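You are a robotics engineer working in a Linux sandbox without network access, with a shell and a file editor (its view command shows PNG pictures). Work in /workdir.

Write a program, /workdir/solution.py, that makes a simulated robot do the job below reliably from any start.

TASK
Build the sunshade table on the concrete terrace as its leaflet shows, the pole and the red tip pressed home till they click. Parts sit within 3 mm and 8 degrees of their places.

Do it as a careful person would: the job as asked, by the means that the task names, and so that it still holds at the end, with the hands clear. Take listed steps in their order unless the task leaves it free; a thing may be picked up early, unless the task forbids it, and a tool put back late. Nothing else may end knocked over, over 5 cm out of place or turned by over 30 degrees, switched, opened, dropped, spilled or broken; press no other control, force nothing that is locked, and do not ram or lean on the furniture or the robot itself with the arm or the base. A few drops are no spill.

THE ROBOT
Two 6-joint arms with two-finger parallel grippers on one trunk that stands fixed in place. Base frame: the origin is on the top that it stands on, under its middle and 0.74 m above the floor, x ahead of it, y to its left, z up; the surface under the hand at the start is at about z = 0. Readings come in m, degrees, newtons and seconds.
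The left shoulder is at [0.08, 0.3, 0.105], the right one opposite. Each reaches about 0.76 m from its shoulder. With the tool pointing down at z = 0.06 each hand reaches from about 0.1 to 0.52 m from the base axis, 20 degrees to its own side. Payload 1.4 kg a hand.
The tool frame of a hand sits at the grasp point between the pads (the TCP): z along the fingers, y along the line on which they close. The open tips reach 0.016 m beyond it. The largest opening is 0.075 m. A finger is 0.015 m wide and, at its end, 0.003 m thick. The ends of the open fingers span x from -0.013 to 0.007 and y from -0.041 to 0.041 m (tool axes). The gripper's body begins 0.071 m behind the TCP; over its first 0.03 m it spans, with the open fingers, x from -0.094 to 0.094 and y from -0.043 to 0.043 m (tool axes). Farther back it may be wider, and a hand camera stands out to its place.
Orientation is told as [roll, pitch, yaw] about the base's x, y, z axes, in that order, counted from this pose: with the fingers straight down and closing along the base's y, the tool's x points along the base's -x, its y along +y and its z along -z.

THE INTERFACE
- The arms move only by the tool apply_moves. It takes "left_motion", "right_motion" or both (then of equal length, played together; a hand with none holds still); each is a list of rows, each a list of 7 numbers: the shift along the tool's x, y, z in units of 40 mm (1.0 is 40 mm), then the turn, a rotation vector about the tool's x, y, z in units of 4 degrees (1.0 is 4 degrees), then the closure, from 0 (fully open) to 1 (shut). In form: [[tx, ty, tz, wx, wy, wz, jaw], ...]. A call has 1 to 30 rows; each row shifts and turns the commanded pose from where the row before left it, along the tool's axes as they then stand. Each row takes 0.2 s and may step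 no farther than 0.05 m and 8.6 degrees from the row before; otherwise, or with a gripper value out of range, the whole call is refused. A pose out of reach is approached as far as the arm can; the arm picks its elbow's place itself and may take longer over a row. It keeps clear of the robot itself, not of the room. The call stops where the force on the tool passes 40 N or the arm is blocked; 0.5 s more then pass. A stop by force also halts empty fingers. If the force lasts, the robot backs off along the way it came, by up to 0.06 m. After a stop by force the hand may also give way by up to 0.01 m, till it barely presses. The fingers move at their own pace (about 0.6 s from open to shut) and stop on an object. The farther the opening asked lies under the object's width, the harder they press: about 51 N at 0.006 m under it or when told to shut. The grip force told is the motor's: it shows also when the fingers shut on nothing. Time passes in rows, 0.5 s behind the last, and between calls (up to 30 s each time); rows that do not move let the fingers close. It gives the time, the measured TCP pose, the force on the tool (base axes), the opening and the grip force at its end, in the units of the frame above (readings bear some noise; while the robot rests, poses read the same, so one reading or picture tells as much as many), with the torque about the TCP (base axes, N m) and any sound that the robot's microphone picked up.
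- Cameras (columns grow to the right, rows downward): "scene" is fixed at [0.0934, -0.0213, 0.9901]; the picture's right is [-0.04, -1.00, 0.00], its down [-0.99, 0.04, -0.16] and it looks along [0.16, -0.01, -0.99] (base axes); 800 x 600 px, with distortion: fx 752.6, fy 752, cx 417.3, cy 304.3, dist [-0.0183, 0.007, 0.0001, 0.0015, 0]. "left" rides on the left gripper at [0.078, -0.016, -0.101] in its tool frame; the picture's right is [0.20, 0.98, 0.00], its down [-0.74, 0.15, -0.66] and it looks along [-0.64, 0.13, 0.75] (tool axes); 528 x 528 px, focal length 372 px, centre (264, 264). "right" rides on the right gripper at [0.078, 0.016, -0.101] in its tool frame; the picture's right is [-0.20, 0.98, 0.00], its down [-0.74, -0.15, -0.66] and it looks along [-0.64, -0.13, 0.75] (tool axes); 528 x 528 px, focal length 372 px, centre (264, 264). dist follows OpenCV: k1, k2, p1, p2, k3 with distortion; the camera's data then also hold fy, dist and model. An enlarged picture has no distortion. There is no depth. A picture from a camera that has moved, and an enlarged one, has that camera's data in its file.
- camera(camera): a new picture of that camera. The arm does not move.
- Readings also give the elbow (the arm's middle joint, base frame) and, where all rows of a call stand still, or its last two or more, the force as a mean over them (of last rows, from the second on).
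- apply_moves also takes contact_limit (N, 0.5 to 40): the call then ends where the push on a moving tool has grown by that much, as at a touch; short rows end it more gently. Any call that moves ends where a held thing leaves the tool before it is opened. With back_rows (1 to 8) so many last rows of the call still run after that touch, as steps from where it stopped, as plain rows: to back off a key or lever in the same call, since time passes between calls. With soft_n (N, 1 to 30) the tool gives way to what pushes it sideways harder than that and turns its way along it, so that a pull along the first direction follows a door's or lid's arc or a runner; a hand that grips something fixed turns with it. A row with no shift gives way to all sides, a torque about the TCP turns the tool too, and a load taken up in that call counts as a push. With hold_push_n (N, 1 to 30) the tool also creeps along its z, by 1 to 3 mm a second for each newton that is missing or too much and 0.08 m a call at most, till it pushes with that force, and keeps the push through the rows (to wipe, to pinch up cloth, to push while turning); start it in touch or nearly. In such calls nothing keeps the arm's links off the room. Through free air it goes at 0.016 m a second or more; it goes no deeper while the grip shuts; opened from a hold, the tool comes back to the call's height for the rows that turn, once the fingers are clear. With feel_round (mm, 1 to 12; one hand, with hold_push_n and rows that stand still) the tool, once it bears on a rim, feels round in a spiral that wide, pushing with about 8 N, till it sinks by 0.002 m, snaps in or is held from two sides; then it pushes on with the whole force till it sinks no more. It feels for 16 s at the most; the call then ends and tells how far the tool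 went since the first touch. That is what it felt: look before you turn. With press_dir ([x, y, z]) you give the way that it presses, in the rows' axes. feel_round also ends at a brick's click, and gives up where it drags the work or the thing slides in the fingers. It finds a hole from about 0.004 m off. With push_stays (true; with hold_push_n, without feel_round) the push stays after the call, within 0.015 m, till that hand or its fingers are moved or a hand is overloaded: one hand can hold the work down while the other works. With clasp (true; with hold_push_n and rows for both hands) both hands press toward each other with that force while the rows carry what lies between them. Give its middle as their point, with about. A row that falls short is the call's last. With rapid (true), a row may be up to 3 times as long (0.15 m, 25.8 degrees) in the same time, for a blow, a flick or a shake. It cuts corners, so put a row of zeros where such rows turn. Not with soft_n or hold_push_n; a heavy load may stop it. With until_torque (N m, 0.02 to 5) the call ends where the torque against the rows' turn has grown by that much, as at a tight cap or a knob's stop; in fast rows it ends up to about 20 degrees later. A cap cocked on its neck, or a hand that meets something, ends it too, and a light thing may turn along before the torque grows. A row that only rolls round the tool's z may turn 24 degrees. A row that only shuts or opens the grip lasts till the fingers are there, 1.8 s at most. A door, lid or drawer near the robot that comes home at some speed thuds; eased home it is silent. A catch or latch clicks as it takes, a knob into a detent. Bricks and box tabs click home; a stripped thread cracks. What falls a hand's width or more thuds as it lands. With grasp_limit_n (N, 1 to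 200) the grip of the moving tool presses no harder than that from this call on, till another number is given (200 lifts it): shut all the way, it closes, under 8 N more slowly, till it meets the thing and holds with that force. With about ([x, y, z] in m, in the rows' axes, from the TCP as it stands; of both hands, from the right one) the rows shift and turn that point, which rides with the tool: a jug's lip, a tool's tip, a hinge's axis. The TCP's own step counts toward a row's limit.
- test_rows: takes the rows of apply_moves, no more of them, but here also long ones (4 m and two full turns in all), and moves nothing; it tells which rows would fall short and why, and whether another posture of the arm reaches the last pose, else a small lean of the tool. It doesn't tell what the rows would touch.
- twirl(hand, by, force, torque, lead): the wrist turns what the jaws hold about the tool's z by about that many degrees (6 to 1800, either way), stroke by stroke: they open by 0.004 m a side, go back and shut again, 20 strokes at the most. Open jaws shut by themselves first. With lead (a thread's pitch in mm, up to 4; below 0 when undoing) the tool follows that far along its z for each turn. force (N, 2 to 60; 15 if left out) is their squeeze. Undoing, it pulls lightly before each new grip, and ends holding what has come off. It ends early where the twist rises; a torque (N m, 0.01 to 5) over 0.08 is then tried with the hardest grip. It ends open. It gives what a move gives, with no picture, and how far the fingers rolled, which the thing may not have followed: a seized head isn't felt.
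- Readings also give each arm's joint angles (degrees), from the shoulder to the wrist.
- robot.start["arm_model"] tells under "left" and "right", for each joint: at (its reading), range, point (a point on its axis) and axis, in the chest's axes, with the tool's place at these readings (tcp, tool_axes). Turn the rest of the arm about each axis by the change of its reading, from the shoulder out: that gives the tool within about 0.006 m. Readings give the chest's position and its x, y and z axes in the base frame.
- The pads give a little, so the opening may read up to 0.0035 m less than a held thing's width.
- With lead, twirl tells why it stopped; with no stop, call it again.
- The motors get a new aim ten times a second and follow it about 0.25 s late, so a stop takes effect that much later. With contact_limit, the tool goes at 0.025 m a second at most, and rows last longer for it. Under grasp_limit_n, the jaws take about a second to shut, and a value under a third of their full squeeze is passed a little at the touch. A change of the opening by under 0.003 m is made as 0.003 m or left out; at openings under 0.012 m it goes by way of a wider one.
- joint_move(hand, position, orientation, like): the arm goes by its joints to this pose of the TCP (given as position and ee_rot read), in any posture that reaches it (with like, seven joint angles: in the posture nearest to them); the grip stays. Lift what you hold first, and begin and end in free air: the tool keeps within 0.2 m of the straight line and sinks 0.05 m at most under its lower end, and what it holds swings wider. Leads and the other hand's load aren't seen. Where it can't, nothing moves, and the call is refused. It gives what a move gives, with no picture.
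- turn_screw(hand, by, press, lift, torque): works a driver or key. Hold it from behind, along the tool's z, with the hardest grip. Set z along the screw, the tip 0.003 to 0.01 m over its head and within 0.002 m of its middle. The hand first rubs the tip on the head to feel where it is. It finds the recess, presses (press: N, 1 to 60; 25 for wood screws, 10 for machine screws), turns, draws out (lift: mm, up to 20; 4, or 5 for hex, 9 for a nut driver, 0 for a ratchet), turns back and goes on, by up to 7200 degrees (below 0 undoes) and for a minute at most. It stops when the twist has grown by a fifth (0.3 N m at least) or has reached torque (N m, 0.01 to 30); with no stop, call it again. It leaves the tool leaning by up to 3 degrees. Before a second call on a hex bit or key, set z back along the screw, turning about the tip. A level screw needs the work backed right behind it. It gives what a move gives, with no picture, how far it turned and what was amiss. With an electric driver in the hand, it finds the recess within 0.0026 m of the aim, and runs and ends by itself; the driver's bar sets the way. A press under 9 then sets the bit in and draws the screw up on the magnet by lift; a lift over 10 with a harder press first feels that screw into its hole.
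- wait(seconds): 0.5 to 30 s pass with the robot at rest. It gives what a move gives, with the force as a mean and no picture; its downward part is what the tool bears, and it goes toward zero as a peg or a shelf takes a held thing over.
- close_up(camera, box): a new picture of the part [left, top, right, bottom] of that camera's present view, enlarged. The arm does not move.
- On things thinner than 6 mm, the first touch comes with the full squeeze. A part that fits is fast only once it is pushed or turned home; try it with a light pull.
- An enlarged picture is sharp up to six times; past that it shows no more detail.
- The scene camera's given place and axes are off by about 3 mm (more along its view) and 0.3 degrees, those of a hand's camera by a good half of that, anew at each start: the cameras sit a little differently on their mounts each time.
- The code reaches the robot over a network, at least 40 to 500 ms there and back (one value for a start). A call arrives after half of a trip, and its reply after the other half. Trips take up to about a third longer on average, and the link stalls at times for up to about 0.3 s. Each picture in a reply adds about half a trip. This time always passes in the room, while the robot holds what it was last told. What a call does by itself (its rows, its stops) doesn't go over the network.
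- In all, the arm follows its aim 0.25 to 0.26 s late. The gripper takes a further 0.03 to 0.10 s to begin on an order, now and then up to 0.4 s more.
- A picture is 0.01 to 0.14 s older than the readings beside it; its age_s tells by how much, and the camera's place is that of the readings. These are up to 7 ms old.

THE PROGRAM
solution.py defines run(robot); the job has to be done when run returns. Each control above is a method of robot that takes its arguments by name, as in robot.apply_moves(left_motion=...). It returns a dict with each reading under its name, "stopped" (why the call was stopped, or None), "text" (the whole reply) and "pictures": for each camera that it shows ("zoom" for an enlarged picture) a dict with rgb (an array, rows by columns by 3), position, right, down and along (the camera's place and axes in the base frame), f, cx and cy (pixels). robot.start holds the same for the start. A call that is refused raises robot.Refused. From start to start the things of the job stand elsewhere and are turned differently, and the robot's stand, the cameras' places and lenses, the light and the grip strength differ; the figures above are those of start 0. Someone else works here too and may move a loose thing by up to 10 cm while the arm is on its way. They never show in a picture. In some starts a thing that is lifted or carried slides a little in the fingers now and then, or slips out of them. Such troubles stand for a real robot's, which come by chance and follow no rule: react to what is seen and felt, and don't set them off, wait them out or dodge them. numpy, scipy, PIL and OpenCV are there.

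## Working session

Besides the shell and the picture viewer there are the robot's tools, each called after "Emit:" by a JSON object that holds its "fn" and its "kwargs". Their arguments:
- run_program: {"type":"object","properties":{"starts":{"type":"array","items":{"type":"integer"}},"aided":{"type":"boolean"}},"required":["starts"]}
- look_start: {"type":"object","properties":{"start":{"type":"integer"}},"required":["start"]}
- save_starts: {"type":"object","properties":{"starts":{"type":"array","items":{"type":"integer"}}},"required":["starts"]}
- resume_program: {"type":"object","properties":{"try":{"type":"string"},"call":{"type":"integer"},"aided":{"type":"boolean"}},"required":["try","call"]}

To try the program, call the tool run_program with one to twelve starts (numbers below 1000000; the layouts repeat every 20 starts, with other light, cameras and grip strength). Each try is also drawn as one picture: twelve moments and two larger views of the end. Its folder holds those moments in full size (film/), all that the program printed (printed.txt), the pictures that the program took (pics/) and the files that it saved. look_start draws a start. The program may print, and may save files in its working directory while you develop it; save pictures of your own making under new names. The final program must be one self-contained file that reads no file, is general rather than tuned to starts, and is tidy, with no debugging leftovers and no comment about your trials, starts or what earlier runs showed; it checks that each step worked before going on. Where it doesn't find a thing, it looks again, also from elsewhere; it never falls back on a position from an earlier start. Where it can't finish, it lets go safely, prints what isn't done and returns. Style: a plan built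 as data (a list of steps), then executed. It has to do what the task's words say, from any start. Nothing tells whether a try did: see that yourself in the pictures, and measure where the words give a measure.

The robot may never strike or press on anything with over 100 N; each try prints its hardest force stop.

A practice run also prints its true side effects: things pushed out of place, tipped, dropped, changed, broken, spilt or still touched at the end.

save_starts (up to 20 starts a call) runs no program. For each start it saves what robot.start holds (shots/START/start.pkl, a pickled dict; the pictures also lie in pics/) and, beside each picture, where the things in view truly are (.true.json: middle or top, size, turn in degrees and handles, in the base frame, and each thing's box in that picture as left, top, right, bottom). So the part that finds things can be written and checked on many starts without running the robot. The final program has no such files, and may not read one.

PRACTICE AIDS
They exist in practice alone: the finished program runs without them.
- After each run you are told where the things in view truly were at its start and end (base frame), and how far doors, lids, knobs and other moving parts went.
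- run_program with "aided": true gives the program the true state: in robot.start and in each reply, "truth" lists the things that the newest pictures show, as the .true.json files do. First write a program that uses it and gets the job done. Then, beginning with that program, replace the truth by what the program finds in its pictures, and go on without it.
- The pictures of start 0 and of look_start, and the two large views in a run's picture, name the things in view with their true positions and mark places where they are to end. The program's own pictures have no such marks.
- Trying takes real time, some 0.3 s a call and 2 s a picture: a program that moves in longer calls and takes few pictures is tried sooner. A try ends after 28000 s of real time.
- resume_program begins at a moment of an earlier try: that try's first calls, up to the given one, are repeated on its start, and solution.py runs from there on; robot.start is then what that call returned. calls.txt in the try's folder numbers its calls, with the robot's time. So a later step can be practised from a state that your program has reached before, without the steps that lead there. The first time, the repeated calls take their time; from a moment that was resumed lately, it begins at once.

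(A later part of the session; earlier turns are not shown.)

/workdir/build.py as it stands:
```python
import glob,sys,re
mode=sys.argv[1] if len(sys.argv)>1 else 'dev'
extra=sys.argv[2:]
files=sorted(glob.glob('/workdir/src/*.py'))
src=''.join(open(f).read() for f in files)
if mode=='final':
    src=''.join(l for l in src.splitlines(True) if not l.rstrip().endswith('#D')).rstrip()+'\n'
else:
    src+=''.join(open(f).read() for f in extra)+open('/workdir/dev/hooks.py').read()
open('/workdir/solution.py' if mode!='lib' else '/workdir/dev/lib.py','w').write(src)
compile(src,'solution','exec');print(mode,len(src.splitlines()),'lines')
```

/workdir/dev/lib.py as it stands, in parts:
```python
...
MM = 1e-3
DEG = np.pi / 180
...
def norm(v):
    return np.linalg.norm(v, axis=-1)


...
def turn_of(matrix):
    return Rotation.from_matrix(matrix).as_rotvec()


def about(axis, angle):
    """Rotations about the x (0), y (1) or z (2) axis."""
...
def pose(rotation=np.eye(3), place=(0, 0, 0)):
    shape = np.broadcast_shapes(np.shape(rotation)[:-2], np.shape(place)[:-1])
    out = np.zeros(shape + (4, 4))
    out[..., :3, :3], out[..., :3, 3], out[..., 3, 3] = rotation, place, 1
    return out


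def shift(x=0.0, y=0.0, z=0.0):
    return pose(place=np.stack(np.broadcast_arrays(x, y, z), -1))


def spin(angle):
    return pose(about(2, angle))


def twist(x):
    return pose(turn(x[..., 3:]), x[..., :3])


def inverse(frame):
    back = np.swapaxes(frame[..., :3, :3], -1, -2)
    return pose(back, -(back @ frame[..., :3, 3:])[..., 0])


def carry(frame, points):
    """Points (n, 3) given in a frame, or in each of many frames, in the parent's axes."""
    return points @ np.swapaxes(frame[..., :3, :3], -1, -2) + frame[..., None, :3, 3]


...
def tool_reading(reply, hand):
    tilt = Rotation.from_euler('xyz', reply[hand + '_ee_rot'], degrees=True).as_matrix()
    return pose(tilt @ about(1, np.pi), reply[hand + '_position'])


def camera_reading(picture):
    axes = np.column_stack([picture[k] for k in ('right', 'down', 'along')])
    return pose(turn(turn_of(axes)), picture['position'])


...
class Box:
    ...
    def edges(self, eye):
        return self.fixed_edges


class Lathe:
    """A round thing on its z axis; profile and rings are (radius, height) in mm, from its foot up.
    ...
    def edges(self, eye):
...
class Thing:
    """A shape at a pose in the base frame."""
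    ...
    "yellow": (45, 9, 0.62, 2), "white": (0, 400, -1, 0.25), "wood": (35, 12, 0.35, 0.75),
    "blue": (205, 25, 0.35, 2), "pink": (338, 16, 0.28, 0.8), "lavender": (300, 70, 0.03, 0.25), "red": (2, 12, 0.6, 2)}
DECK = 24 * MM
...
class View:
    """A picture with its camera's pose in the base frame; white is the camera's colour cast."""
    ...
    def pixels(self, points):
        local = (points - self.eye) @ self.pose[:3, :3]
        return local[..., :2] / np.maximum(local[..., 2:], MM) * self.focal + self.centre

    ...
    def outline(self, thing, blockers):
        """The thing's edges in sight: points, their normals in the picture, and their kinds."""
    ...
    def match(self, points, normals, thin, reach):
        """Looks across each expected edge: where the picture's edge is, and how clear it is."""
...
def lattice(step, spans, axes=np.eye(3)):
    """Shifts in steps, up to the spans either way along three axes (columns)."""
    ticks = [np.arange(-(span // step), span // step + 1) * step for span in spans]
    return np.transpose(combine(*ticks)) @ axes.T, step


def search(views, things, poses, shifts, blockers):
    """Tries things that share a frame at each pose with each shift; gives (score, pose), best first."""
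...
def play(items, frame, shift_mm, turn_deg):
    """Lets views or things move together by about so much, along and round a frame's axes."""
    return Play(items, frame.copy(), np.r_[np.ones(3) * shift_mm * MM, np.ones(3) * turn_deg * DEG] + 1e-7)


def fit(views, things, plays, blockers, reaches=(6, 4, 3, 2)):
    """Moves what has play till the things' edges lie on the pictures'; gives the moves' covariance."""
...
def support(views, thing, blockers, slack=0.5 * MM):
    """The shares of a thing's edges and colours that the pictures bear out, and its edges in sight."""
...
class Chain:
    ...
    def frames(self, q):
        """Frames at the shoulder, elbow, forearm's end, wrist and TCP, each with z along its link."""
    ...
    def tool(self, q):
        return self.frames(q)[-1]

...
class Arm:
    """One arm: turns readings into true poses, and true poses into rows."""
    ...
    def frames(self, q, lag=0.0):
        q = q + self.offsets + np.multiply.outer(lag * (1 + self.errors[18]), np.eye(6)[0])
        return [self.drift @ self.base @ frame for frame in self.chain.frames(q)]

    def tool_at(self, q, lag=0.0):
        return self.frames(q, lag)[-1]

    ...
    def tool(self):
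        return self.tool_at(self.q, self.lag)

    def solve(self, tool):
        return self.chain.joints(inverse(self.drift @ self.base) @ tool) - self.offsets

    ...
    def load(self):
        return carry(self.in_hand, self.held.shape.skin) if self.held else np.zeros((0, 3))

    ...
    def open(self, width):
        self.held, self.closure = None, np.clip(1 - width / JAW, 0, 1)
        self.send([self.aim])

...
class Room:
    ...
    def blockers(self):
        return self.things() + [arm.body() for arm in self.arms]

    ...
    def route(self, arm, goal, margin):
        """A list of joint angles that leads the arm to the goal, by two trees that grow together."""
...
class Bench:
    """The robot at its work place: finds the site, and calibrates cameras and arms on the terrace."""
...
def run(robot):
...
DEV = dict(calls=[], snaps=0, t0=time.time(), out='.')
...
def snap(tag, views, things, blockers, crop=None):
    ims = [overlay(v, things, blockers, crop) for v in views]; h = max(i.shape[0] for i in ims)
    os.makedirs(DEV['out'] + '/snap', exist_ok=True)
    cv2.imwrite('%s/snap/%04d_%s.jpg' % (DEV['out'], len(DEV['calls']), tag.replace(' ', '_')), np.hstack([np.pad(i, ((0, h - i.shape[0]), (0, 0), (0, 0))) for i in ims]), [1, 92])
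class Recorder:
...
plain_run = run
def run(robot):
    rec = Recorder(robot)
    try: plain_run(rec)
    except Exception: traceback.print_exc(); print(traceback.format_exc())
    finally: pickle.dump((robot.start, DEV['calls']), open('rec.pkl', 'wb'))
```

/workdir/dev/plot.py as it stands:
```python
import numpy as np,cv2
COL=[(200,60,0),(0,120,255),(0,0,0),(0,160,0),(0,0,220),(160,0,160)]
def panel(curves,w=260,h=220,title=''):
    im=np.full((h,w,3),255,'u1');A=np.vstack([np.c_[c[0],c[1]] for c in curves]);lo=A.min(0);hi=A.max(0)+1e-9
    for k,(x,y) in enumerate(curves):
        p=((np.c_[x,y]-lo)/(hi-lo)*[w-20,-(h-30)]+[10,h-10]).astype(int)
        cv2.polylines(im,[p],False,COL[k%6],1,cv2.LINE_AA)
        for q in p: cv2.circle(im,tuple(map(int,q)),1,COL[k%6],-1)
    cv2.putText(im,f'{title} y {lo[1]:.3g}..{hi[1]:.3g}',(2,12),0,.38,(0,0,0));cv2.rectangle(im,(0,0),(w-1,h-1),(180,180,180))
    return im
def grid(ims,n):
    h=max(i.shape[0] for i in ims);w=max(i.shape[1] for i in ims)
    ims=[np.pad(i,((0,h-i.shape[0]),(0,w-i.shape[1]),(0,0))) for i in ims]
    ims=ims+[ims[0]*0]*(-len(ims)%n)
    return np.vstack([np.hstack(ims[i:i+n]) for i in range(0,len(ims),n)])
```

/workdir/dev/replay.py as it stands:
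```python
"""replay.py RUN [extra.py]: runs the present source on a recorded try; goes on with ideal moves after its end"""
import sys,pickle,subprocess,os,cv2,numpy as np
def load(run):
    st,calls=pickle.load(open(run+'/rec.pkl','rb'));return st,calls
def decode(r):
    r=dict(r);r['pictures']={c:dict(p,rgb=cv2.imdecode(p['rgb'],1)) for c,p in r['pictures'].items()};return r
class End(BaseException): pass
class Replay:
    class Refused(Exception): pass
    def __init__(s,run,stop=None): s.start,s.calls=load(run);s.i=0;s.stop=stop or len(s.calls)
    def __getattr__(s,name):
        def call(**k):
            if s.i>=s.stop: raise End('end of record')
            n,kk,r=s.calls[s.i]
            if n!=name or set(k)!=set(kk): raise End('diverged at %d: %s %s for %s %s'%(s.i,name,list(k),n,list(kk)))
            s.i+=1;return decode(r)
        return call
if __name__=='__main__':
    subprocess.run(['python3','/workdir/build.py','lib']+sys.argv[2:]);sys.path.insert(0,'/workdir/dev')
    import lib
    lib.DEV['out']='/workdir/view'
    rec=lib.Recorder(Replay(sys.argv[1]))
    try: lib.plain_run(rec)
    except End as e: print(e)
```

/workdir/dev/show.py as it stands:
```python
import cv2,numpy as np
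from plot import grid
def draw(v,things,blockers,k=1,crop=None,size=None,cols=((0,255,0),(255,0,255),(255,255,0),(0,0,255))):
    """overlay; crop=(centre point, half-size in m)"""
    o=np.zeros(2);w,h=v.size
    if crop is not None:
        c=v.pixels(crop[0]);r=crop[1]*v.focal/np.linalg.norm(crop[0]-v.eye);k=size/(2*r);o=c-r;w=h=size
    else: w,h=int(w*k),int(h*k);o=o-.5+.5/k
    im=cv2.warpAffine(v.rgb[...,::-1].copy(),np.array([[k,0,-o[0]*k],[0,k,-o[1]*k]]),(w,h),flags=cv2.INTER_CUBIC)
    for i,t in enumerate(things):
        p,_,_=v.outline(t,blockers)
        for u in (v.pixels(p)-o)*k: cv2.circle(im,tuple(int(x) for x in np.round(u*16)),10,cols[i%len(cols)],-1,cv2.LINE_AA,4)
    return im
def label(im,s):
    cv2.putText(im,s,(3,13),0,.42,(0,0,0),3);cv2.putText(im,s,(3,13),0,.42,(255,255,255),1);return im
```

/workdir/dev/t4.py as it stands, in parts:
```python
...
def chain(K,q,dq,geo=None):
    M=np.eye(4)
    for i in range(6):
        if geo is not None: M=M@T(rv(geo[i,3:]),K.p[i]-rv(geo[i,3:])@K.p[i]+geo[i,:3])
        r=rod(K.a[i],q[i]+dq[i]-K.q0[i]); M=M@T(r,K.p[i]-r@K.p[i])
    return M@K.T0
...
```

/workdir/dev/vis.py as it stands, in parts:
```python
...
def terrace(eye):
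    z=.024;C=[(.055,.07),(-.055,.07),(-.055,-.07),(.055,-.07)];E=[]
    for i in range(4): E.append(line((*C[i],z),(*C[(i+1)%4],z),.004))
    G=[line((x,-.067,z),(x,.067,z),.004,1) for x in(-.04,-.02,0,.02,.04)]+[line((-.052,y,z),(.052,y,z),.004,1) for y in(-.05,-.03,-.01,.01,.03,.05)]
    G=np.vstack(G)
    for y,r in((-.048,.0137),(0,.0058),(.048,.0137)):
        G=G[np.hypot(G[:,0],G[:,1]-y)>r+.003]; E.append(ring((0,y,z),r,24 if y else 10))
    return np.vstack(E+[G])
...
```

View /workdir/start0/pics/000_scene.png

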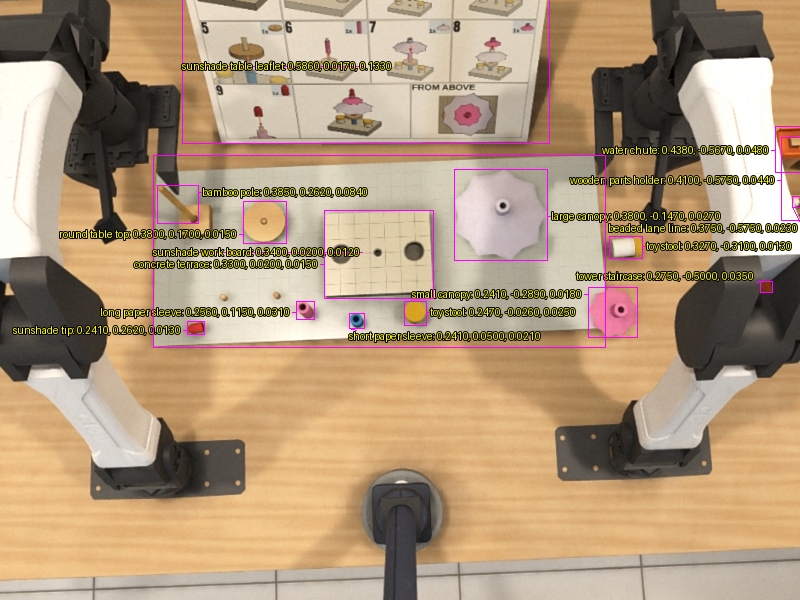

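```bash
cd /workdir && python3 - <<'E'
import sys;sys.path.insert(0,'dev')
from replay import *
import subprocess
subprocess.run('python3 build.py lib dev/exp3.py',shell=True)
from lib import *
st,calls=load('runs/014_start12')
for n,k,r in calls[-4:]:
    print(n,{a:(np.round(b,2)[[0,-1]],len(b)) if 'motion' in a else b for a,b in k.items()}); print(r['text'][:900])
E
tail -5 runs/014_start12/calls.txt | cut -c1-400; grep -v File runs/014_start12/printed.txt | head -30
python3 -c "
import json
for t in json.load(open('shots/0/pics/000_scene.true.json'))['things']: print(t)
"
```

```text
lib 1040 lines
apply_moves {'right_motion': (array([[ 0. ,  0. , -0. ,  0.2,  0.1,  0.6,  0. ],
       [ 0. ,  0. , -0. , -0.1, -0.1,  0.6,  0. ]]), 23)}
t: 153.3
left_position: [0.1985, 0.4145, 0.1967]
left_ee_rot: [-0.3, -30.2, 39.9]
left_wrist_force: [-0.2, -0.4, -0.4]
left_ft_torque: [-0.02, 0.0, -0.05]
left_grip_width: 0.075
left_grasp_force: 0.0
left_joint angles: [-39.7, -35.2, 0.0, 114.2, 70.8, 89.8, 0.1]
left_elbow: [-0.0421, 0.215, 0.321]
right_position: [0.2778, -0.1995, 0.1911]
right_ee_rot: [33.0, 32.1, -51.1]
right_wrist_force: [0.1, -0.3, 1.0]
right_ft_torque: [-0.01, -0.01, -0.01]
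right_grip_width: 0.075
right_grasp_force: 0.0
right_joint angles: [-11.2, -11.3, 0.0, 115.9, 74.7, 45.3, 49.9]
right_elbow: [0.029, -0.2938, 0.364]
right joints allow a turn about the tool's z of: [60.0, -190.0]
chest position: [-0.0, -0.0001, 0.105]
chest axes: [[1.0, 0.0, 0.0], [0.0, 1.0, 0.0], [0.0, 0.0, 1.0]]
camera {'camera': 'right'}
taken
apply_moves {'right_motion': (array([[ 0.2, -0.1,  0.2,  0.8, -0.4, -0.4,  0. ],
       [-0. ,  0.1, -0.1, -0.6, -0.1,  0.1,  0. ]]), 19)}
t: 159.3
left_position: [0.1984, 0.4145, 0.1966]
left_ee_rot: [-0.3, -30.2, 39.9]
left_wrist_force: [-0.2, -0.4, -0.5]
left_ft_torque: [0.03, -0.01, 0.0]
left_grip_width: 0.075
left_grasp_force: 0.1
left_joint angles: [-39.7, -35.2, 0.0, 114.2, 70.8, 89.8, 0.1]
left_elbow: [-0.0421, 0.215, 0.321]
right_position: [0.1415, -0.1575, 0.1553]
right_ee_rot: [41.3, -28.1, -35.5]
right_wrist_force: [1.7, -1.5, 0.8]
right_ft_torque: [-0.12, -0.03, 0.17]
right_grip_width: 0.075
right_grasp_force: 0.1
right_joint angles: [88.7, -56.6, 0.0, 136.7, 72.3, 131.6, 102.8]
right_elbow: [0.055, -0.4998, 0.2501]
right joints allow a turn about the tool's z of: [0.0, -100.0]
chest position: [-0.0, -0.0001, 0.105]
chest axes: [[1.0, 0.0, 0.0], [0.0, 1.0, 0.0], [0.0, 0.0, 1.0]]
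camera {'camera': 'right'}
taken
47 146.9 s camera
48 153.3 s apply_moves
49 153.8 s camera
50 159.3 s apply_moves
51 159.6 s camera
[8 9s] cal left [-54.1   4.3  74.4  76.4   1.4   2.1] edges 0.93 490 pred [ 9.  -7.2  6.7] [-1.9 -1.   4.6]
[10 10s] cal left [-31.4 -22.9 122.7  35.5  27.2 -95.2] edges 0.94 483 pred [-2.3 -2.9 -0.6] [-0.1  0.5 -0.5]
[12 11s] cal left [ -76.6   16.8   63.    85.   -31.  -109.5] edges 0.93 490 pred [0.  0.2 2.8] [-0.4  0.3 -0.1]
[15 12s] cal left [-19.9  12.2  67.2  91.7  36.4 103.3] edges 0.90 490 pred [-0.4 -0.2 -1.1] [-0.  -0.2 -0.1]
[17 13s] cal left [-63.9 -15.1 117.4  34.2  -8.7  92. ] edges 0.97 479 pred [ 0.  -0.4  0.7] [ 0.1 -0.1 -0. ]
[20 13s] cal left [-43.1  40.8  40.4  93.5  10.8 -82.8] edges 0.97 449 pred [-0.9  0.5  1. ] [-0.   0.3  0.1]
[22 14s] cal left [-70.8  -4.4 103.9  45.5 -29.  -97.2] edges 0.95 478 pred [-0.2 -0.   0.5] [-0.  -0.1  0.2]
[25 15s] cal left [-72.7  13.7  70.1  78.1 -22.3  90. ] edges 0.90 485 pred [ 0.2  0.1 -0.2] [ 0.1 -0.  -0.1]
[28 16s] cal left [-25.7  21.5  79.5  65.1  42.4 -53.4] edges 0.95 482 pred [-0.1  0.6  0.5] [0.  0.2 0. ]
[28 16s] errors [12.4  1.3 -3.7] [ 0.5 -0.6  0.1  0.1  0.2  0.4  1.8  2.1  4.2] [-0.1  1.6 -2.5] [-0.2 -0.2 -0.1] -0.2570963526798674 [1.1 1.  1. ]
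[31 17s] cal right [30.2  4.6 73.2 91.6 -8.  12.2] edges 0.85 490 pred [-15.  -17.1  -6. ] [-2.2  5.9 -1.4]
[33 18s] cal right [ 61.9 -41.8 122.9  66.7  21.7 -49.9] edges 0.81 484 pred [ 3.9 -5.4 -7.6] [-1.2  1.5  0.5]
[35 19s] cal right [  14.5  -40.7  109.6   84.2  -18.5 -108.7] edges 0.81 490 pred [-0.8 -1.8 -3.1] [-0.3  0.4 -0.1]
[38 20s] cal right [  3.  -46.5 136.4  53.9 -33.7  61.4] edges 0.81 477 pred [-1.3 -2.7  0.3] [-0.2  0.2  0.1]
[40 20s] cal right [ 48.4 -62.  121.   79.9   7.1  77.1] edges 0.27 490 pred [5.2 6.9 5.5] [-2.8  0.2  1.8]
[42 21s] cal right [65.8  1.1 84.9 92.7 33.3 96.2] edges 0.82 490 pred [-0.8 -0.4 -0.6] [ 0.4  0.3 -0.2]
[45 22s] cal right [ 70.9  18.8  80.9  90.9  36.5 -49.5] edges 0.88 460 pred [ 0.6 -0.6 -0.5] [0.1 0.  0.1]
[47 24s] cal right [  1.1  11.1  86.1  90.2 -44.8 -50.8] edges 0.79 490 pred [1.8 0.1 1.1] [ 0.2 -0.1 -0.4]
[49 24s] cal right [-11.  -11.5 102.4  88.3 -44.8  50.3] edges 0.83 490 pred [ 0.5 -0.5  1. ] [ 0.2  0.  -0.1]
[51 25s] cal right [ 88.9 -56.3 123.   86.5  41.7 101.3] edges 0.31 490 pred [ -9.4   2.5 -12.8] [ 1.4  3.4 -3.7]
Traceback (most recent call last):
{'name': 'toy stool', 'centre': [0.247, -0.026, 0.025], 'size': [0.028, 0.028, 0.037], 'yaw': -84.0, 'tilt': 0, 'foot_top_z': [0.006, 0.043], 'box': [404, 301, 426, 325]}
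{'name': 'toy stool', 'centre': [0.327, -0.31, 0.013], 'size': [0.028, 0.028, 0.037], 'yaw': -153.0, 'tilt': 86, 'foot_top_z': [-0.004, 0.03], 'box': [609, 236, 642, 258]}
{'name': 'short paper sleeve', 'centre': [0.241, 0.05, 0.021], 'size': [0.016, 0.016, 0.03], 'yaw': 106.0, 'tilt': 0, 'foot_top_z': [0.006, 0.036], 'box': [349, 313, 364, 328]}
{'name': 'round table top', 'centre': [0.38, 0.17, 0.015], 'size': [0.056, 0.056, 0.008], 'yaw': -90.0, 'tilt': 0, 'foot_top_z': [0.011, 0.019], 'box': [243, 201, 286, 243]}
{'name': 'long paper sleeve', 'centre': [0.256, 0.115, 0.031], 'size': [0.016, 0.016, 0.05], 'yaw': 121.0, 'tilt': 0, 'foot_top_z': [0.006, 0.056], 'box': [296, 301, 314, 319]}
{'name': 'large canopy', 'centre': [0.38, -0.147, 0.027], 'size': [0.124, 0.126, 0.042], 'yaw': -90.0, 'tilt': 0, 'foot_top_z': [0.006, 0.048], 'box': [454, 169, 547, 260]}
{'name': 'small canopy', 'centre': [0.241, -0.289, 0.018], 'size': [0.066, 0.067, 0.028], 'yaw': 42.0, 'tilt': 7, 'foot_top_z': [-0.001, 0.037], 'box': [588, 287, 637, 337]}
{'name': 'bamboo pole', 'centre': [0.385, 0.262, 0.084], 'size': [0.008, 0.008, 0.147], 'yaw': 90.0, 'tilt': 0, 'foot_top_z': [0.01, 0.157], 'box': [157, 185, 198, 223]}
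{'name': 'sunshade tip', 'centre': [0.241, 0.262, 0.013], 'size': [0.014, 0.014, 0.021], 'yaw': 106.0, 'tilt': 90, 'foot_top_z': [0.006, 0.02], 'box': [187, 321, 204, 334]}
{'name': 'tower staircase', 'centre': [0.275, -0.5, 0.035], 'size': [0.032, 0.056, 0.07], 'yaw': -90.0, 'tilt': 0, 'foot_top_z': [0.0, 0.07], 'box': [760, 281, 772, 292]}
{'name': 'water chute', 'centre': [0.438, -0.567, 0.048], 'size': [0.14, 0.036, 0.084], 'yaw': -90.0, 'tilt': 0, 'foot_top_z': [0.006, 0.09], 'box': [775, 126, 841, 172]}
{'name': 'wooden parts holder', 'centre': [0.41, -0.575, 0.044], 'size': [0.2, 0.105, 0.088], 'yaw': -90.0, 'tilt': 0, 'foot_top_z': [0.0, 0.088], 'box': [781, 137, 841, 220]}
{'name': 'beaded lane line', 'centre': [0.375, -0.575, 0.023], 'size': [0.188, 0.012, 0.03], 'yaw': -90.0, 'tilt': 0, 'foot_top_z': [0.008, 0.038], 'box': [792, 196, 841, 207]}
{'name': 'sunshade work board', 'centre': [0.34, 0.02, 0.012], 'size': [0.6, 0.24, 0.024], 'yaw': -90.0, 'tilt': 0, 'foot_top_z': [0.0, 0.024], 'box': [153, 155, 605, 347]}
{'name': 'concrete terrace', 'centre': [0.33, 0.02, 0.015], 'size': [0.14, 0.11, 0.018], 'yaw': -90.0, 'tilt': 0, 'foot_top_z': [0.006, 0.024], 'box': [324, 210, 433, 298]}
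{'name': 'sunshade table leaflet', 'centre': [0.586, 0.017, 0.133], 'size': [0.42, 0.193, 0.265], 'yaw': -92.0, 'tilt': 0, 'foot_top_z': [0.0, 0.265], 'box': [182, -14, 549, 143]}
```

```bash
cd /workdir && ls runs/014_start12/snap; python3 - <<'E'
import cv2,glob,numpy as np
f=sorted(glob.glob('runs/014_start12/snap/*cal*'))
cv2.imwrite('view/a.png',np.hstack([cv2.imread(x) for x in f]))
E
cat > dev/t16.py <<'E'
import sys;sys.path.insert(0,'dev')
from replay import *
import lib
from lib import *
lib.DEV['out']='/workdir/view'
old=Arm.follow
def f(s,route):
    if len(DEV['calls'])>=50:
        print(np.array(route)/DEG); d=inverse(s.aim)@s.reading; print(d[:3,3]/MM,turn_of(d[:3,:3])/DEG); d=inverse(s.aim)@s.chain.tool(route[0]); print(d[:3,3]/MM,turn_of(d[:3,:3])/DEG)
    old(s,route)
Arm.follow=f
old2=Arm.send
def g(s,aims,**k):
    if len(DEV['calls'])>=50:
        d=inverse(s.aim)@aims[0]; print('first',d[:3,3]/MM,turn_of(d[:3,:3])/DEG)
    old2(s,aims,**k)
Arm.send=g
try: plain_run(Recorder(Replay('runs/014_start12')))
except End as e: print(e)
E
python3 dev/t16.py | tail -12
```

```text
0006_site.jpg
0040_cal.jpg
0051_cal.jpg
[51 25s] cal right [ 88.9 -56.3 123.   86.5  41.7 101.3] edges 0.31 490 pred [ -9.4   2.5 -12.8] [ 1.4  3.4 -3.7]
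[[ 88.9 -56.3 123.   86.5  41.7 101.3]
 [ 88.9 -56.3 123.   86.5  41.7 101.3]
 [ 47.  -22.4 108.2  84.9   9.4  65.4]
 [ 46.9 -22.3 108.2  84.9   9.3  65.3]
 [ 42.3 -22.  110.4  83.4   5.1  71.8]
 [ 27.3  -7.5  96.9  78.   -4.9 102. ]
 [ 27.1  -7.4  96.8  77.9  -5.  102.4]]
[ 0.3 -3.3 -2.5] [-0.6  0.7 -8.5]
[ 0.3 -3.3 -2.5] [-0.6  0.7 -8.5]
first [ 0.6 -4.4 -0.3] [ 2.   0.9 -9.8]
end of record
```

View /workdir/view/a.png

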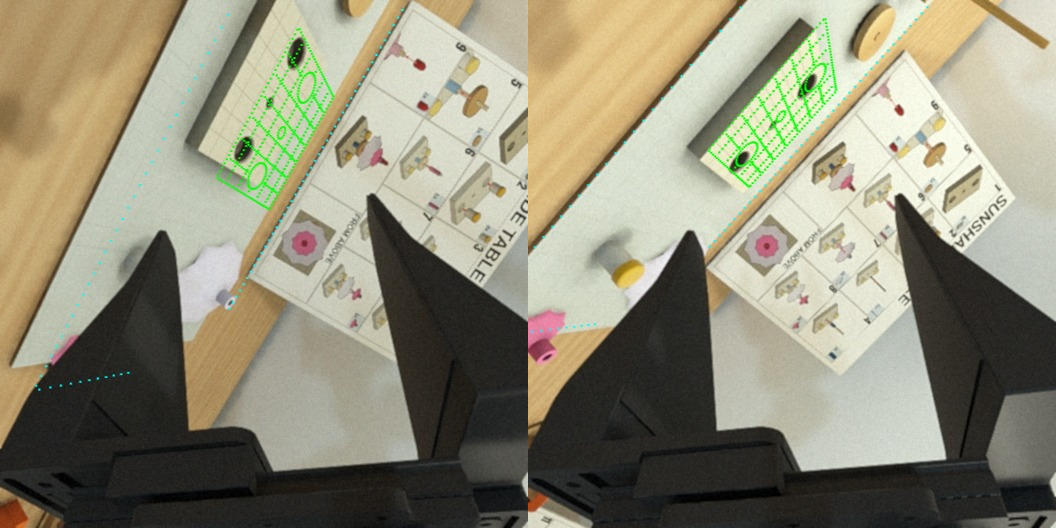

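```bash
cd /workdir && cat > dev/t16.py <<'E'
import sys;sys.path.insert(0,'dev')
from replay import *
import lib
from lib import *
lib.DEV['out']='/workdir/view'
keep=[]
old=Arm.look
def f(s,*a):
    v=old(s,*a); keep.append((s,s.q.copy(),s.lag,v,len(DEV['calls']))); return v
Arm.look=f
ob=Bench.__init__
def bi(s,r): ob(s,r); keep.append(s)
Bench.__init__=bi
try: plain_run(Recorder(Replay('runs/014_start12')))
except End as e: print(e)
b=keep[0];pair=[b.terrace,b.board]
for arm,q,lag,v,n in keep[1:]:
    if arm.hand=='left': continue
    v.pose=pred=arm.tool_at(q,lag)@arm.mount
    arm.q=q
    bl=b.room.blockers()
    f=search([v],pair,b.terrace.pose@spin(np.arange(-6,7,2)*DEG),lattice(.003,(.05,.05,.009),v.pose[:3,:3]),bl)
    v.pose=b.terrace.pose@inverse(f[0][1])@v.pose
    fit([v],[b.terrace],[play([v],b.terrace.pose,10,3)],bl,(6,4,3))
    fit([v],pair,[play([v],b.terrace.pose,10,3)],bl,(5,3,2,2))
    q2=arm.solve(v.pose@inverse(arm.mount))
    print(n,q/DEG,'%.2f'%support([v],b.terrace,bl)[0],'dq',np.round((q2-q)/DEG,2),DEV['calls'][n-1][2]['pictures']['right'].get('age_s'))
E
python3 dev/t16.py | tail -11
```

```text
end of record
31 [30.2  4.6 73.2 91.6 -8.  12.2] 0.85 dq [-0.2  0.1 -0.1  0.   0.  -0.1] 0.026
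33 [ 61.9 -41.8 122.9  66.7  21.7 -49.9] 0.81 dq [-0.2 -0.2 -0.   0.2 -0.2  0.1] 0.037
35 [  14.5  -40.7  109.6   84.2  -18.5 -108.7] 0.81 dq [-0.5 -0.1 -0.1  0.2 -0.3 -0.2] 0.051
38 [  3.  -46.5 136.4  53.9 -33.7  61.4] 0.81 dq [ 0.1 -0.1  0.3 -0.6  0.   0.3] 0.037
40 [ 48.4 -62.  121.   79.9   7.1  77.1] 0.79 dq [-12.8  -0.3   0.3  -1.1  -7.   -5.1] 0.021
42 [65.8  1.1 84.9 92.7 33.3 96.2] 0.82 dq [-0.1  0.4 -0.3  0.2  0.2  0. ] 0.025
45 [ 70.9  18.8  80.9  90.9  36.5 -49.5] 0.88 dq [-0.1  0.4 -0.5  0.4  0.   0.3] 0.024
47 [  1.1  11.1  86.1  90.2 -44.8 -50.8] 0.79 dq [ 0.   0.2 -0.2  0.3  0.  -0.4] 0.022
49 [-11.  -11.5 102.4  88.3 -44.8  50.3] 0.83 dq [ 0.3 -0.1  0.1 -0.2  0.2  0.3] 0.036
51 [ 88.9 -56.3 123.   86.5  41.7 101.3] 0.68 dq [-1.1 -1.8  0.5 -2.5  0.1 -7.6] 0.034
```

```bash
cd /workdir && cat >> dev/t16.py <<'E'
    if n in (40,51):
        r=DEV['calls'][n-2][2]; print(r['right_joint angles'],r['right_position'],r['right_ee_rot'],r['right_wrist_force'],r['right_ft_torque'],r['t'],r['text'][-400:])
        p=DEV['calls'][n-1][2]['pictures']['right']; d=inverse(camera_reading(p)@inverse(arm.bracket))@tool_reading(r,'right'); print('cam vs tool',d[:3,3]/MM,turn_of(d[:3,:3])/DEG)
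        d=inverse(pred)@v.pose; print('pred vs fit',d[:3,3]/MM,turn_of(d[:3,:3])/DEG, 'wrist',arm.frames(q)[3][:3,3]-arm.chain.foot)
        snap('x',[v],pair,bl)
print(arm.chain.low/DEG,arm.chain.high/DEG)
E
python3 dev/t16.py | tail -28; python3 - <<'E'
import cv2,glob,numpy as np
E
```

```text
right_ft_torque: [0.03, 0.0, 0.03]
right_grip_width: 0.075
right_grasp_force: 0.0
right_joint angles: [47.7, -62.0, 0.0, 134.7, 66.2, 96.8, 76.7]
right_elbow: [-0.0831, -0.4581, 0.229]
right joints allow a turn about the tool's z of: [30.0, -220.0]
chest position: [-0.0, -0.0001, 0.105]
chest axes: [[1.0, 0.0, 0.0], [0.0, 1.0, 0.0], [0.0, 0.0, 1.0]]
cam vs tool [-1.2 -0.1  0.1] [ 0.2 -0.2  0.1]
pred vs fit [ 6.1  7.2 14.5] [-2.4 -2.1  2.8] wrist [0.  0.  0.2]
42 [65.8  1.1 84.9 92.7 33.3 96.2] 0.82 dq [-0.1  0.4 -0.3  0.2  0.2  0. ] 0.025
45 [ 70.9  18.8  80.9  90.9  36.5 -49.5] 0.88 dq [-0.1  0.4 -0.5  0.4  0.   0.3] 0.024
47 [  1.1  11.1  86.1  90.2 -44.8 -50.8] 0.79 dq [ 0.   0.2 -0.2  0.3  0.  -0.4] 0.022
49 [-11.  -11.5 102.4  88.3 -44.8  50.3] 0.83 dq [ 0.3 -0.1  0.1 -0.2  0.2  0.3] 0.036
51 [ 88.9 -56.3 123.   86.5  41.7 101.3] 0.68 dq [-1.1 -1.8  0.5 -2.5  0.1 -7.6] 0.034
[88.7, -56.6, 0.0, 136.7, 72.3, 131.6, 102.8] [0.1415, -0.1575, 0.1553] [41.3, -28.1, -35.5] [1.7, -1.5, 0.8] [-0.12, -0.03, 0.17] 159.3 1, -35.5]
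right_wrist_force: [1.7, -1.5, 0.8]
right_ft_torque: [-0.12, -0.03, 0.17]
right_grip_width: 0.075
right_grasp_force: 0.1
right_joint angles: [88.7, -56.6, 0.0, 136.7, 72.3, 131.6, 102.8]
right_elbow: [0.055, -0.4998, 0.2501]
right joints allow a turn about the tool's z of: [0.0, -100.0]
chest position: [-0.0, -0.0001, 0.105]
chest axes: [[1.0, 0.0, 0.0], [0.0, 1.0, 0.0], [0.0, 0.0, 1.0]]
cam vs tool [-0.6  3.3 -0.7] [-0.5  0.1  2.1]
pred vs fit [-7.7  3.1  2.1] [ 0.   4.8 -1.8] wrist [-0.   0.1  0.2]
[-148.   -88.    12.   -74.2  -88.  -118. ] [173.  118.  161.2 101.8  88.  118. ]
```

View /workdir/runs/014_start12/film.png

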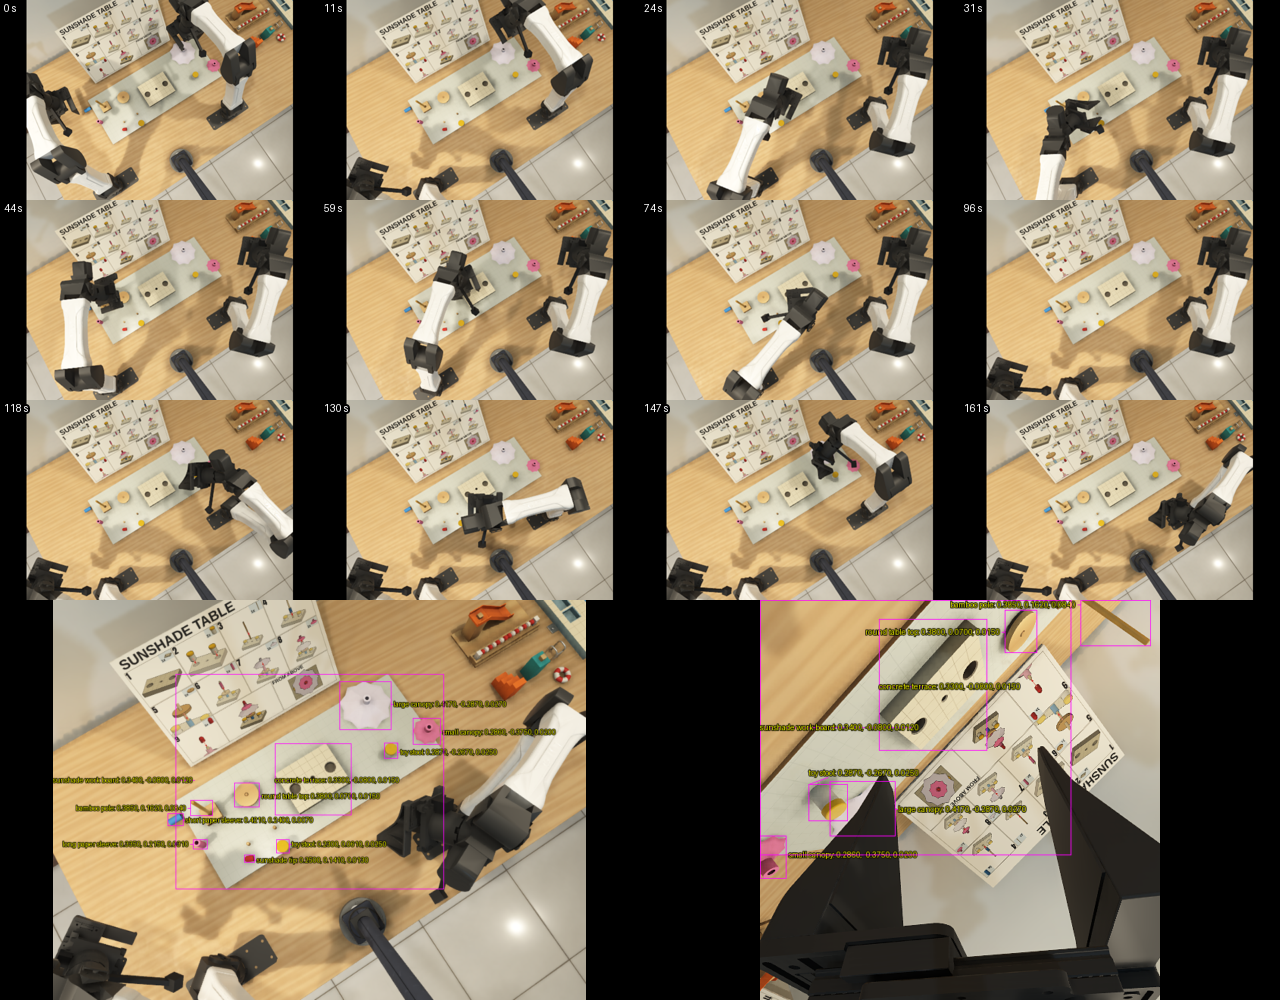

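```bash
cd /workdir && cat > dev/t17.py <<'E'
import sys;sys.path.insert(0,'dev')
from lib import *
from show import *
shots,ter=pickle.load(open('runs/014_start0/shots.pkl','rb'))
print([(i,s[0]) for i,s in enumerate(shots)])
def big(i,size=528):
    return label(cv2.resize(shots[i][2][1]['rgb'][::-1,::-1,::-1],(size,size),interpolation=cv2.INTER_CUBIC),str(i))
if __name__=='__main__':
    cv2.imwrite('view/a.png',grid([big(int(i)) for i in sys.argv[1:]],3))
E
python3 dev/t17.py 10 11 12 13 16 17
```

```text
[(0, 'toy stool'), (1, 'toy stool'), (2, 'toy stool'), (3, 'toy stool'), (4, 'short paper sleeve'), (5, 'short paper sleeve'), (6, 'round table top'), (7, 'round table top'), (8, 'long paper sleeve'), (9, 'long paper sleeve'), (10, 'large canopy'), (11, 'large canopy'), (12, 'small canopy'), (13, 'small canopy'), (14, 'bamboo pole'), (15, 'bamboo pole'), (16, 'sunshade tip'), (17, 'sunshade tip'), (18, 'terrace'), (19, 'terrace')]
```

View /workdir/view/a.png

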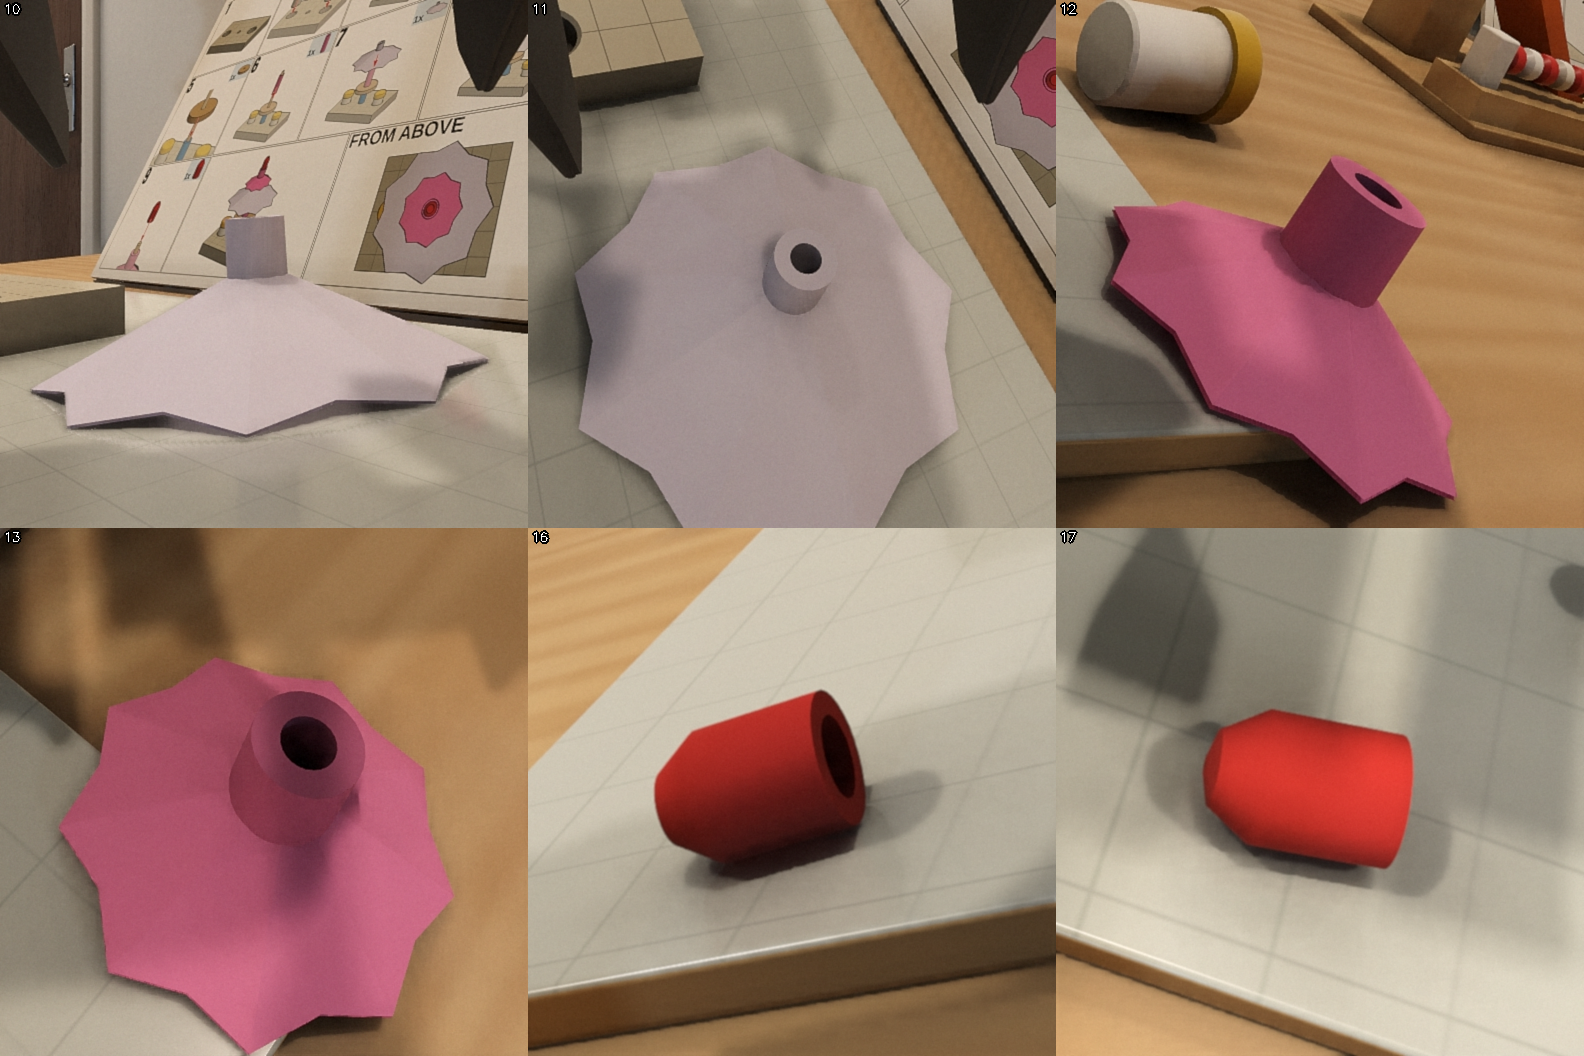

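```bash
cd /workdir && cat > dev/t18.py <<'E'
from t17 import *
def V(i):
    p=shots[i][2][1]; return View(p,p['pose'].copy(),p['white'])
def star(R,notch,nz,sh,H,bore,col,tz=.6):
    a=np.arange(18)*np.pi/9;r=np.tile([R,notch],9)
    return Lathe([(R,tz),(8,sh),(8,H)],[(bore,H)],[(col,1,H)],np.c_[r*np.cos(a),r*np.sin(a),np.tile([tz,nz],9)])
lying=lambda sh:(shift(z=0)@spin(np.arange(0,360,10)*DEG)@pose(about(1,np.pi/2))@shift(z=-sh.height/2))
cases={'large':((10,11),lambda p:star(64,p[0],p[1],p[2],42,p[3],'lavender',p[4]),[58,4,27,4.4,.6],0),
 'small':((12,13),lambda p:star(34,p[0],p[1],p[2],28,p[3],'pink',p[4]),[30,3,14,4.4,.6],2),
 'tip':((16,17),lambda p:Lathe([(7,0),(7,p[0]),(p[1],p[2])],[(p[3],0)],[('red',0,22)]),[15.5,4,20,4.2],1),
 'stool':((0,1),lambda p:Lathe([(p[0]-1,0),(p[0],1),(p[0],p[1]-.1),(14,p[1]),(14,p[2]),(p[3],37)],[],[('yellow',29,38)]),[12,30,36,13],0),
 'stool2':((2,3),lambda p:Lathe([(p[0]-1,0),(p[0],1),(p[0],p[1]-.1),(14,p[1]),(14,p[2]),(p[3],37)],[],[('yellow',29,38)]),[12,30,36,13],1),
 'short':((4,5),lambda p:Lathe([(8,0),(8,30)],[(p[0],30)],[('blue',0,31)]),[4.4],0),
 'long':((8,9),lambda p:Lathe([(8,0),(8,50)],[(p[0],50)],[('pink',0,51)]),[4.4],0),
 'top':((6,7),lambda p:Lathe([(p[1],0),(p[1],8)],[(p[0],8)],[('wood',0,9)]),[4.4,27.9],0)}
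ims=[]
for name in sys.argv[1:]:
    idx,make,p,kind=cases[name];p=np.array(p,float);views=[V(i) for i in idx];P=shots[idx[0]][1]
    sh=make(p);mid=carry(P,np.array([[0,0,sh.height/2]]))[0]
    cand=P@spin(np.arange(0,40,3)*DEG) if kind!=1 else pose(place=mid)@lying(sh)
    if kind==2: cand=np.concatenate([pose(place=P[:3,3])@spin(a)@pose(about(1,7*DEG))@spin(np.arange(0,40,4)*DEG) for a in np.arange(0,6.28,.6)])
    T=Thing(name,sh);T.pose=search(views[1:],[T],cand,lattice(.001,(.007,.007,.002)),[])[0][1]
    fit(views[1:],[T],[play([T],T.pose,(3,3,1),4)],[T],(14,10,6))
    f=search(views[:1],[T],[T.pose],lattice(.0005,(.006,.006,0),views[0].pose[:3,:3]),[])[0][1]
    views[0].pose=T.pose@inverse(f)@views[0].pose
    for it,reach in enumerate((12,10,8,6,5,4,3,3)):
        T.shape=make(p)
        fit(views,[T],[play([v],T.pose,2,1) for v in views]+[play([T],T.pose,1,2)],[T],(reach,))
        M=[]
        for v in views:
            eye=carry(inverse(T.pose),v.eye[None])[0];E=T.shape.edges(eye);pts=carry(T.pose,E[:,:3]);o=v.outline(T,[T])
            ix=norm(o[0][:,None]-pts).argmin(1);seen,merit=v.match(*o,reach);M.append((v,eye,E,ix,o[1],seen,merit))
        def res(x):
            s=make(x[:len(p)]);out=[(x[:len(p)]-p)*.5]
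            for k,(v,eye,E,ix,n,seen,merit) in enumerate(M):
                E2=s.edges(eye)
                if len(E2)!=len(E): 
                    pts=E2[norm(E[ix,None,:3]-E2[:,:3]).argmin(1),:3]
                else: pts=E2[ix,:3]
                d=x[len(p)+6*k:][:6]
                out+=[merit*((v.pixels(carry(T.pose@twist(d*[MM,MM,MM,DEG,DEG,DEG]),pts))-seen)*n).sum(1),d*.7]
            return np.concatenate(out)
        p=least_squares(res,np.r_[p,np.zeros(12)],loss='cauchy',f_scale=reach/4,diff_step=None,x_scale=1,max_nfev=6).x[:len(p)]
    T.shape=make(p);fit(views,[T],[play([v],T.pose,2,1) for v in views],[T],(3,2))
    print(name,np.round(p,2).tolist(),[np.round(support([v],T,[T]),2).tolist() for v in views])
    ims+=[draw(v,[T],[T],crop=(T.middle,max(T.shape.radius,T.shape.height/2)*1.25),size=380)[::-1,::-1] for v in views]
cv2.imwrite('view/a.png',grid(ims,4))
E
python3 - <<'E'
import re
s=open('/workdir/dev/t18.py').read().replace("diff_step=None,x_scale=1,","")
open('/workdir/dev/t18.py','w').write("import sys;sys.path.insert(0,'dev')\n"+s)
E
python3 dev/t18.py large small tip stool stool2 short long top
```

```text
[(0, 'toy stool'), (1, 'toy stool'), (2, 'toy stool'), (3, 'toy stool'), (4, 'short paper sleeve'), (5, 'short paper sleeve'), (6, 'round table top'), (7, 'round table top'), (8, 'long paper sleeve'), (9, 'long paper sleeve'), (10, 'large canopy'), (11, 'large canopy'), (12, 'small canopy'), (13, 'small canopy'), (14, 'bamboo pole'), (15, 'bamboo pole'), (16, 'sunshade tip'), (17, 'sunshade tip'), (18, 'terrace'), (19, 'terrace')]
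large [55.78, 3.41, 7.99, 4.39, 0.99] [[0.53, 0.71, 178.0], [0.68, 0.68, 184.0]]
small [22.62, 1.64, 13.56, 3.98, 2.94] [[0.83, 0.66, 54.0], [0.7, 0.62, 54.0]]
tip [15.02, 3.88, 20.03, 4.29] [[0.9, 0.69, 59.0], [0.83, 0.94, 42.0]]
stool [11.89, 29.31, 37.08, 16.0] [[0.88, 0.73, 145.0], [0.7, 0.46, 125.0]]
stool2 [12.82, 29.32, 36.46, 13.38] [[0.53, 0.39, 153.0], [0.78, 0.81, 128.0]]
short [4.46] [[0.26, 0.0, 66.0], [1.0, 0.83, 72.0]]
long [4.47] [[1.0, 0.85, 87.0], [0.99, 0.9, 92.0]]
top [4.41, 27.73] [[0.99, 0.97, 77.0], [1.0, 0.98, 88.0]]
```

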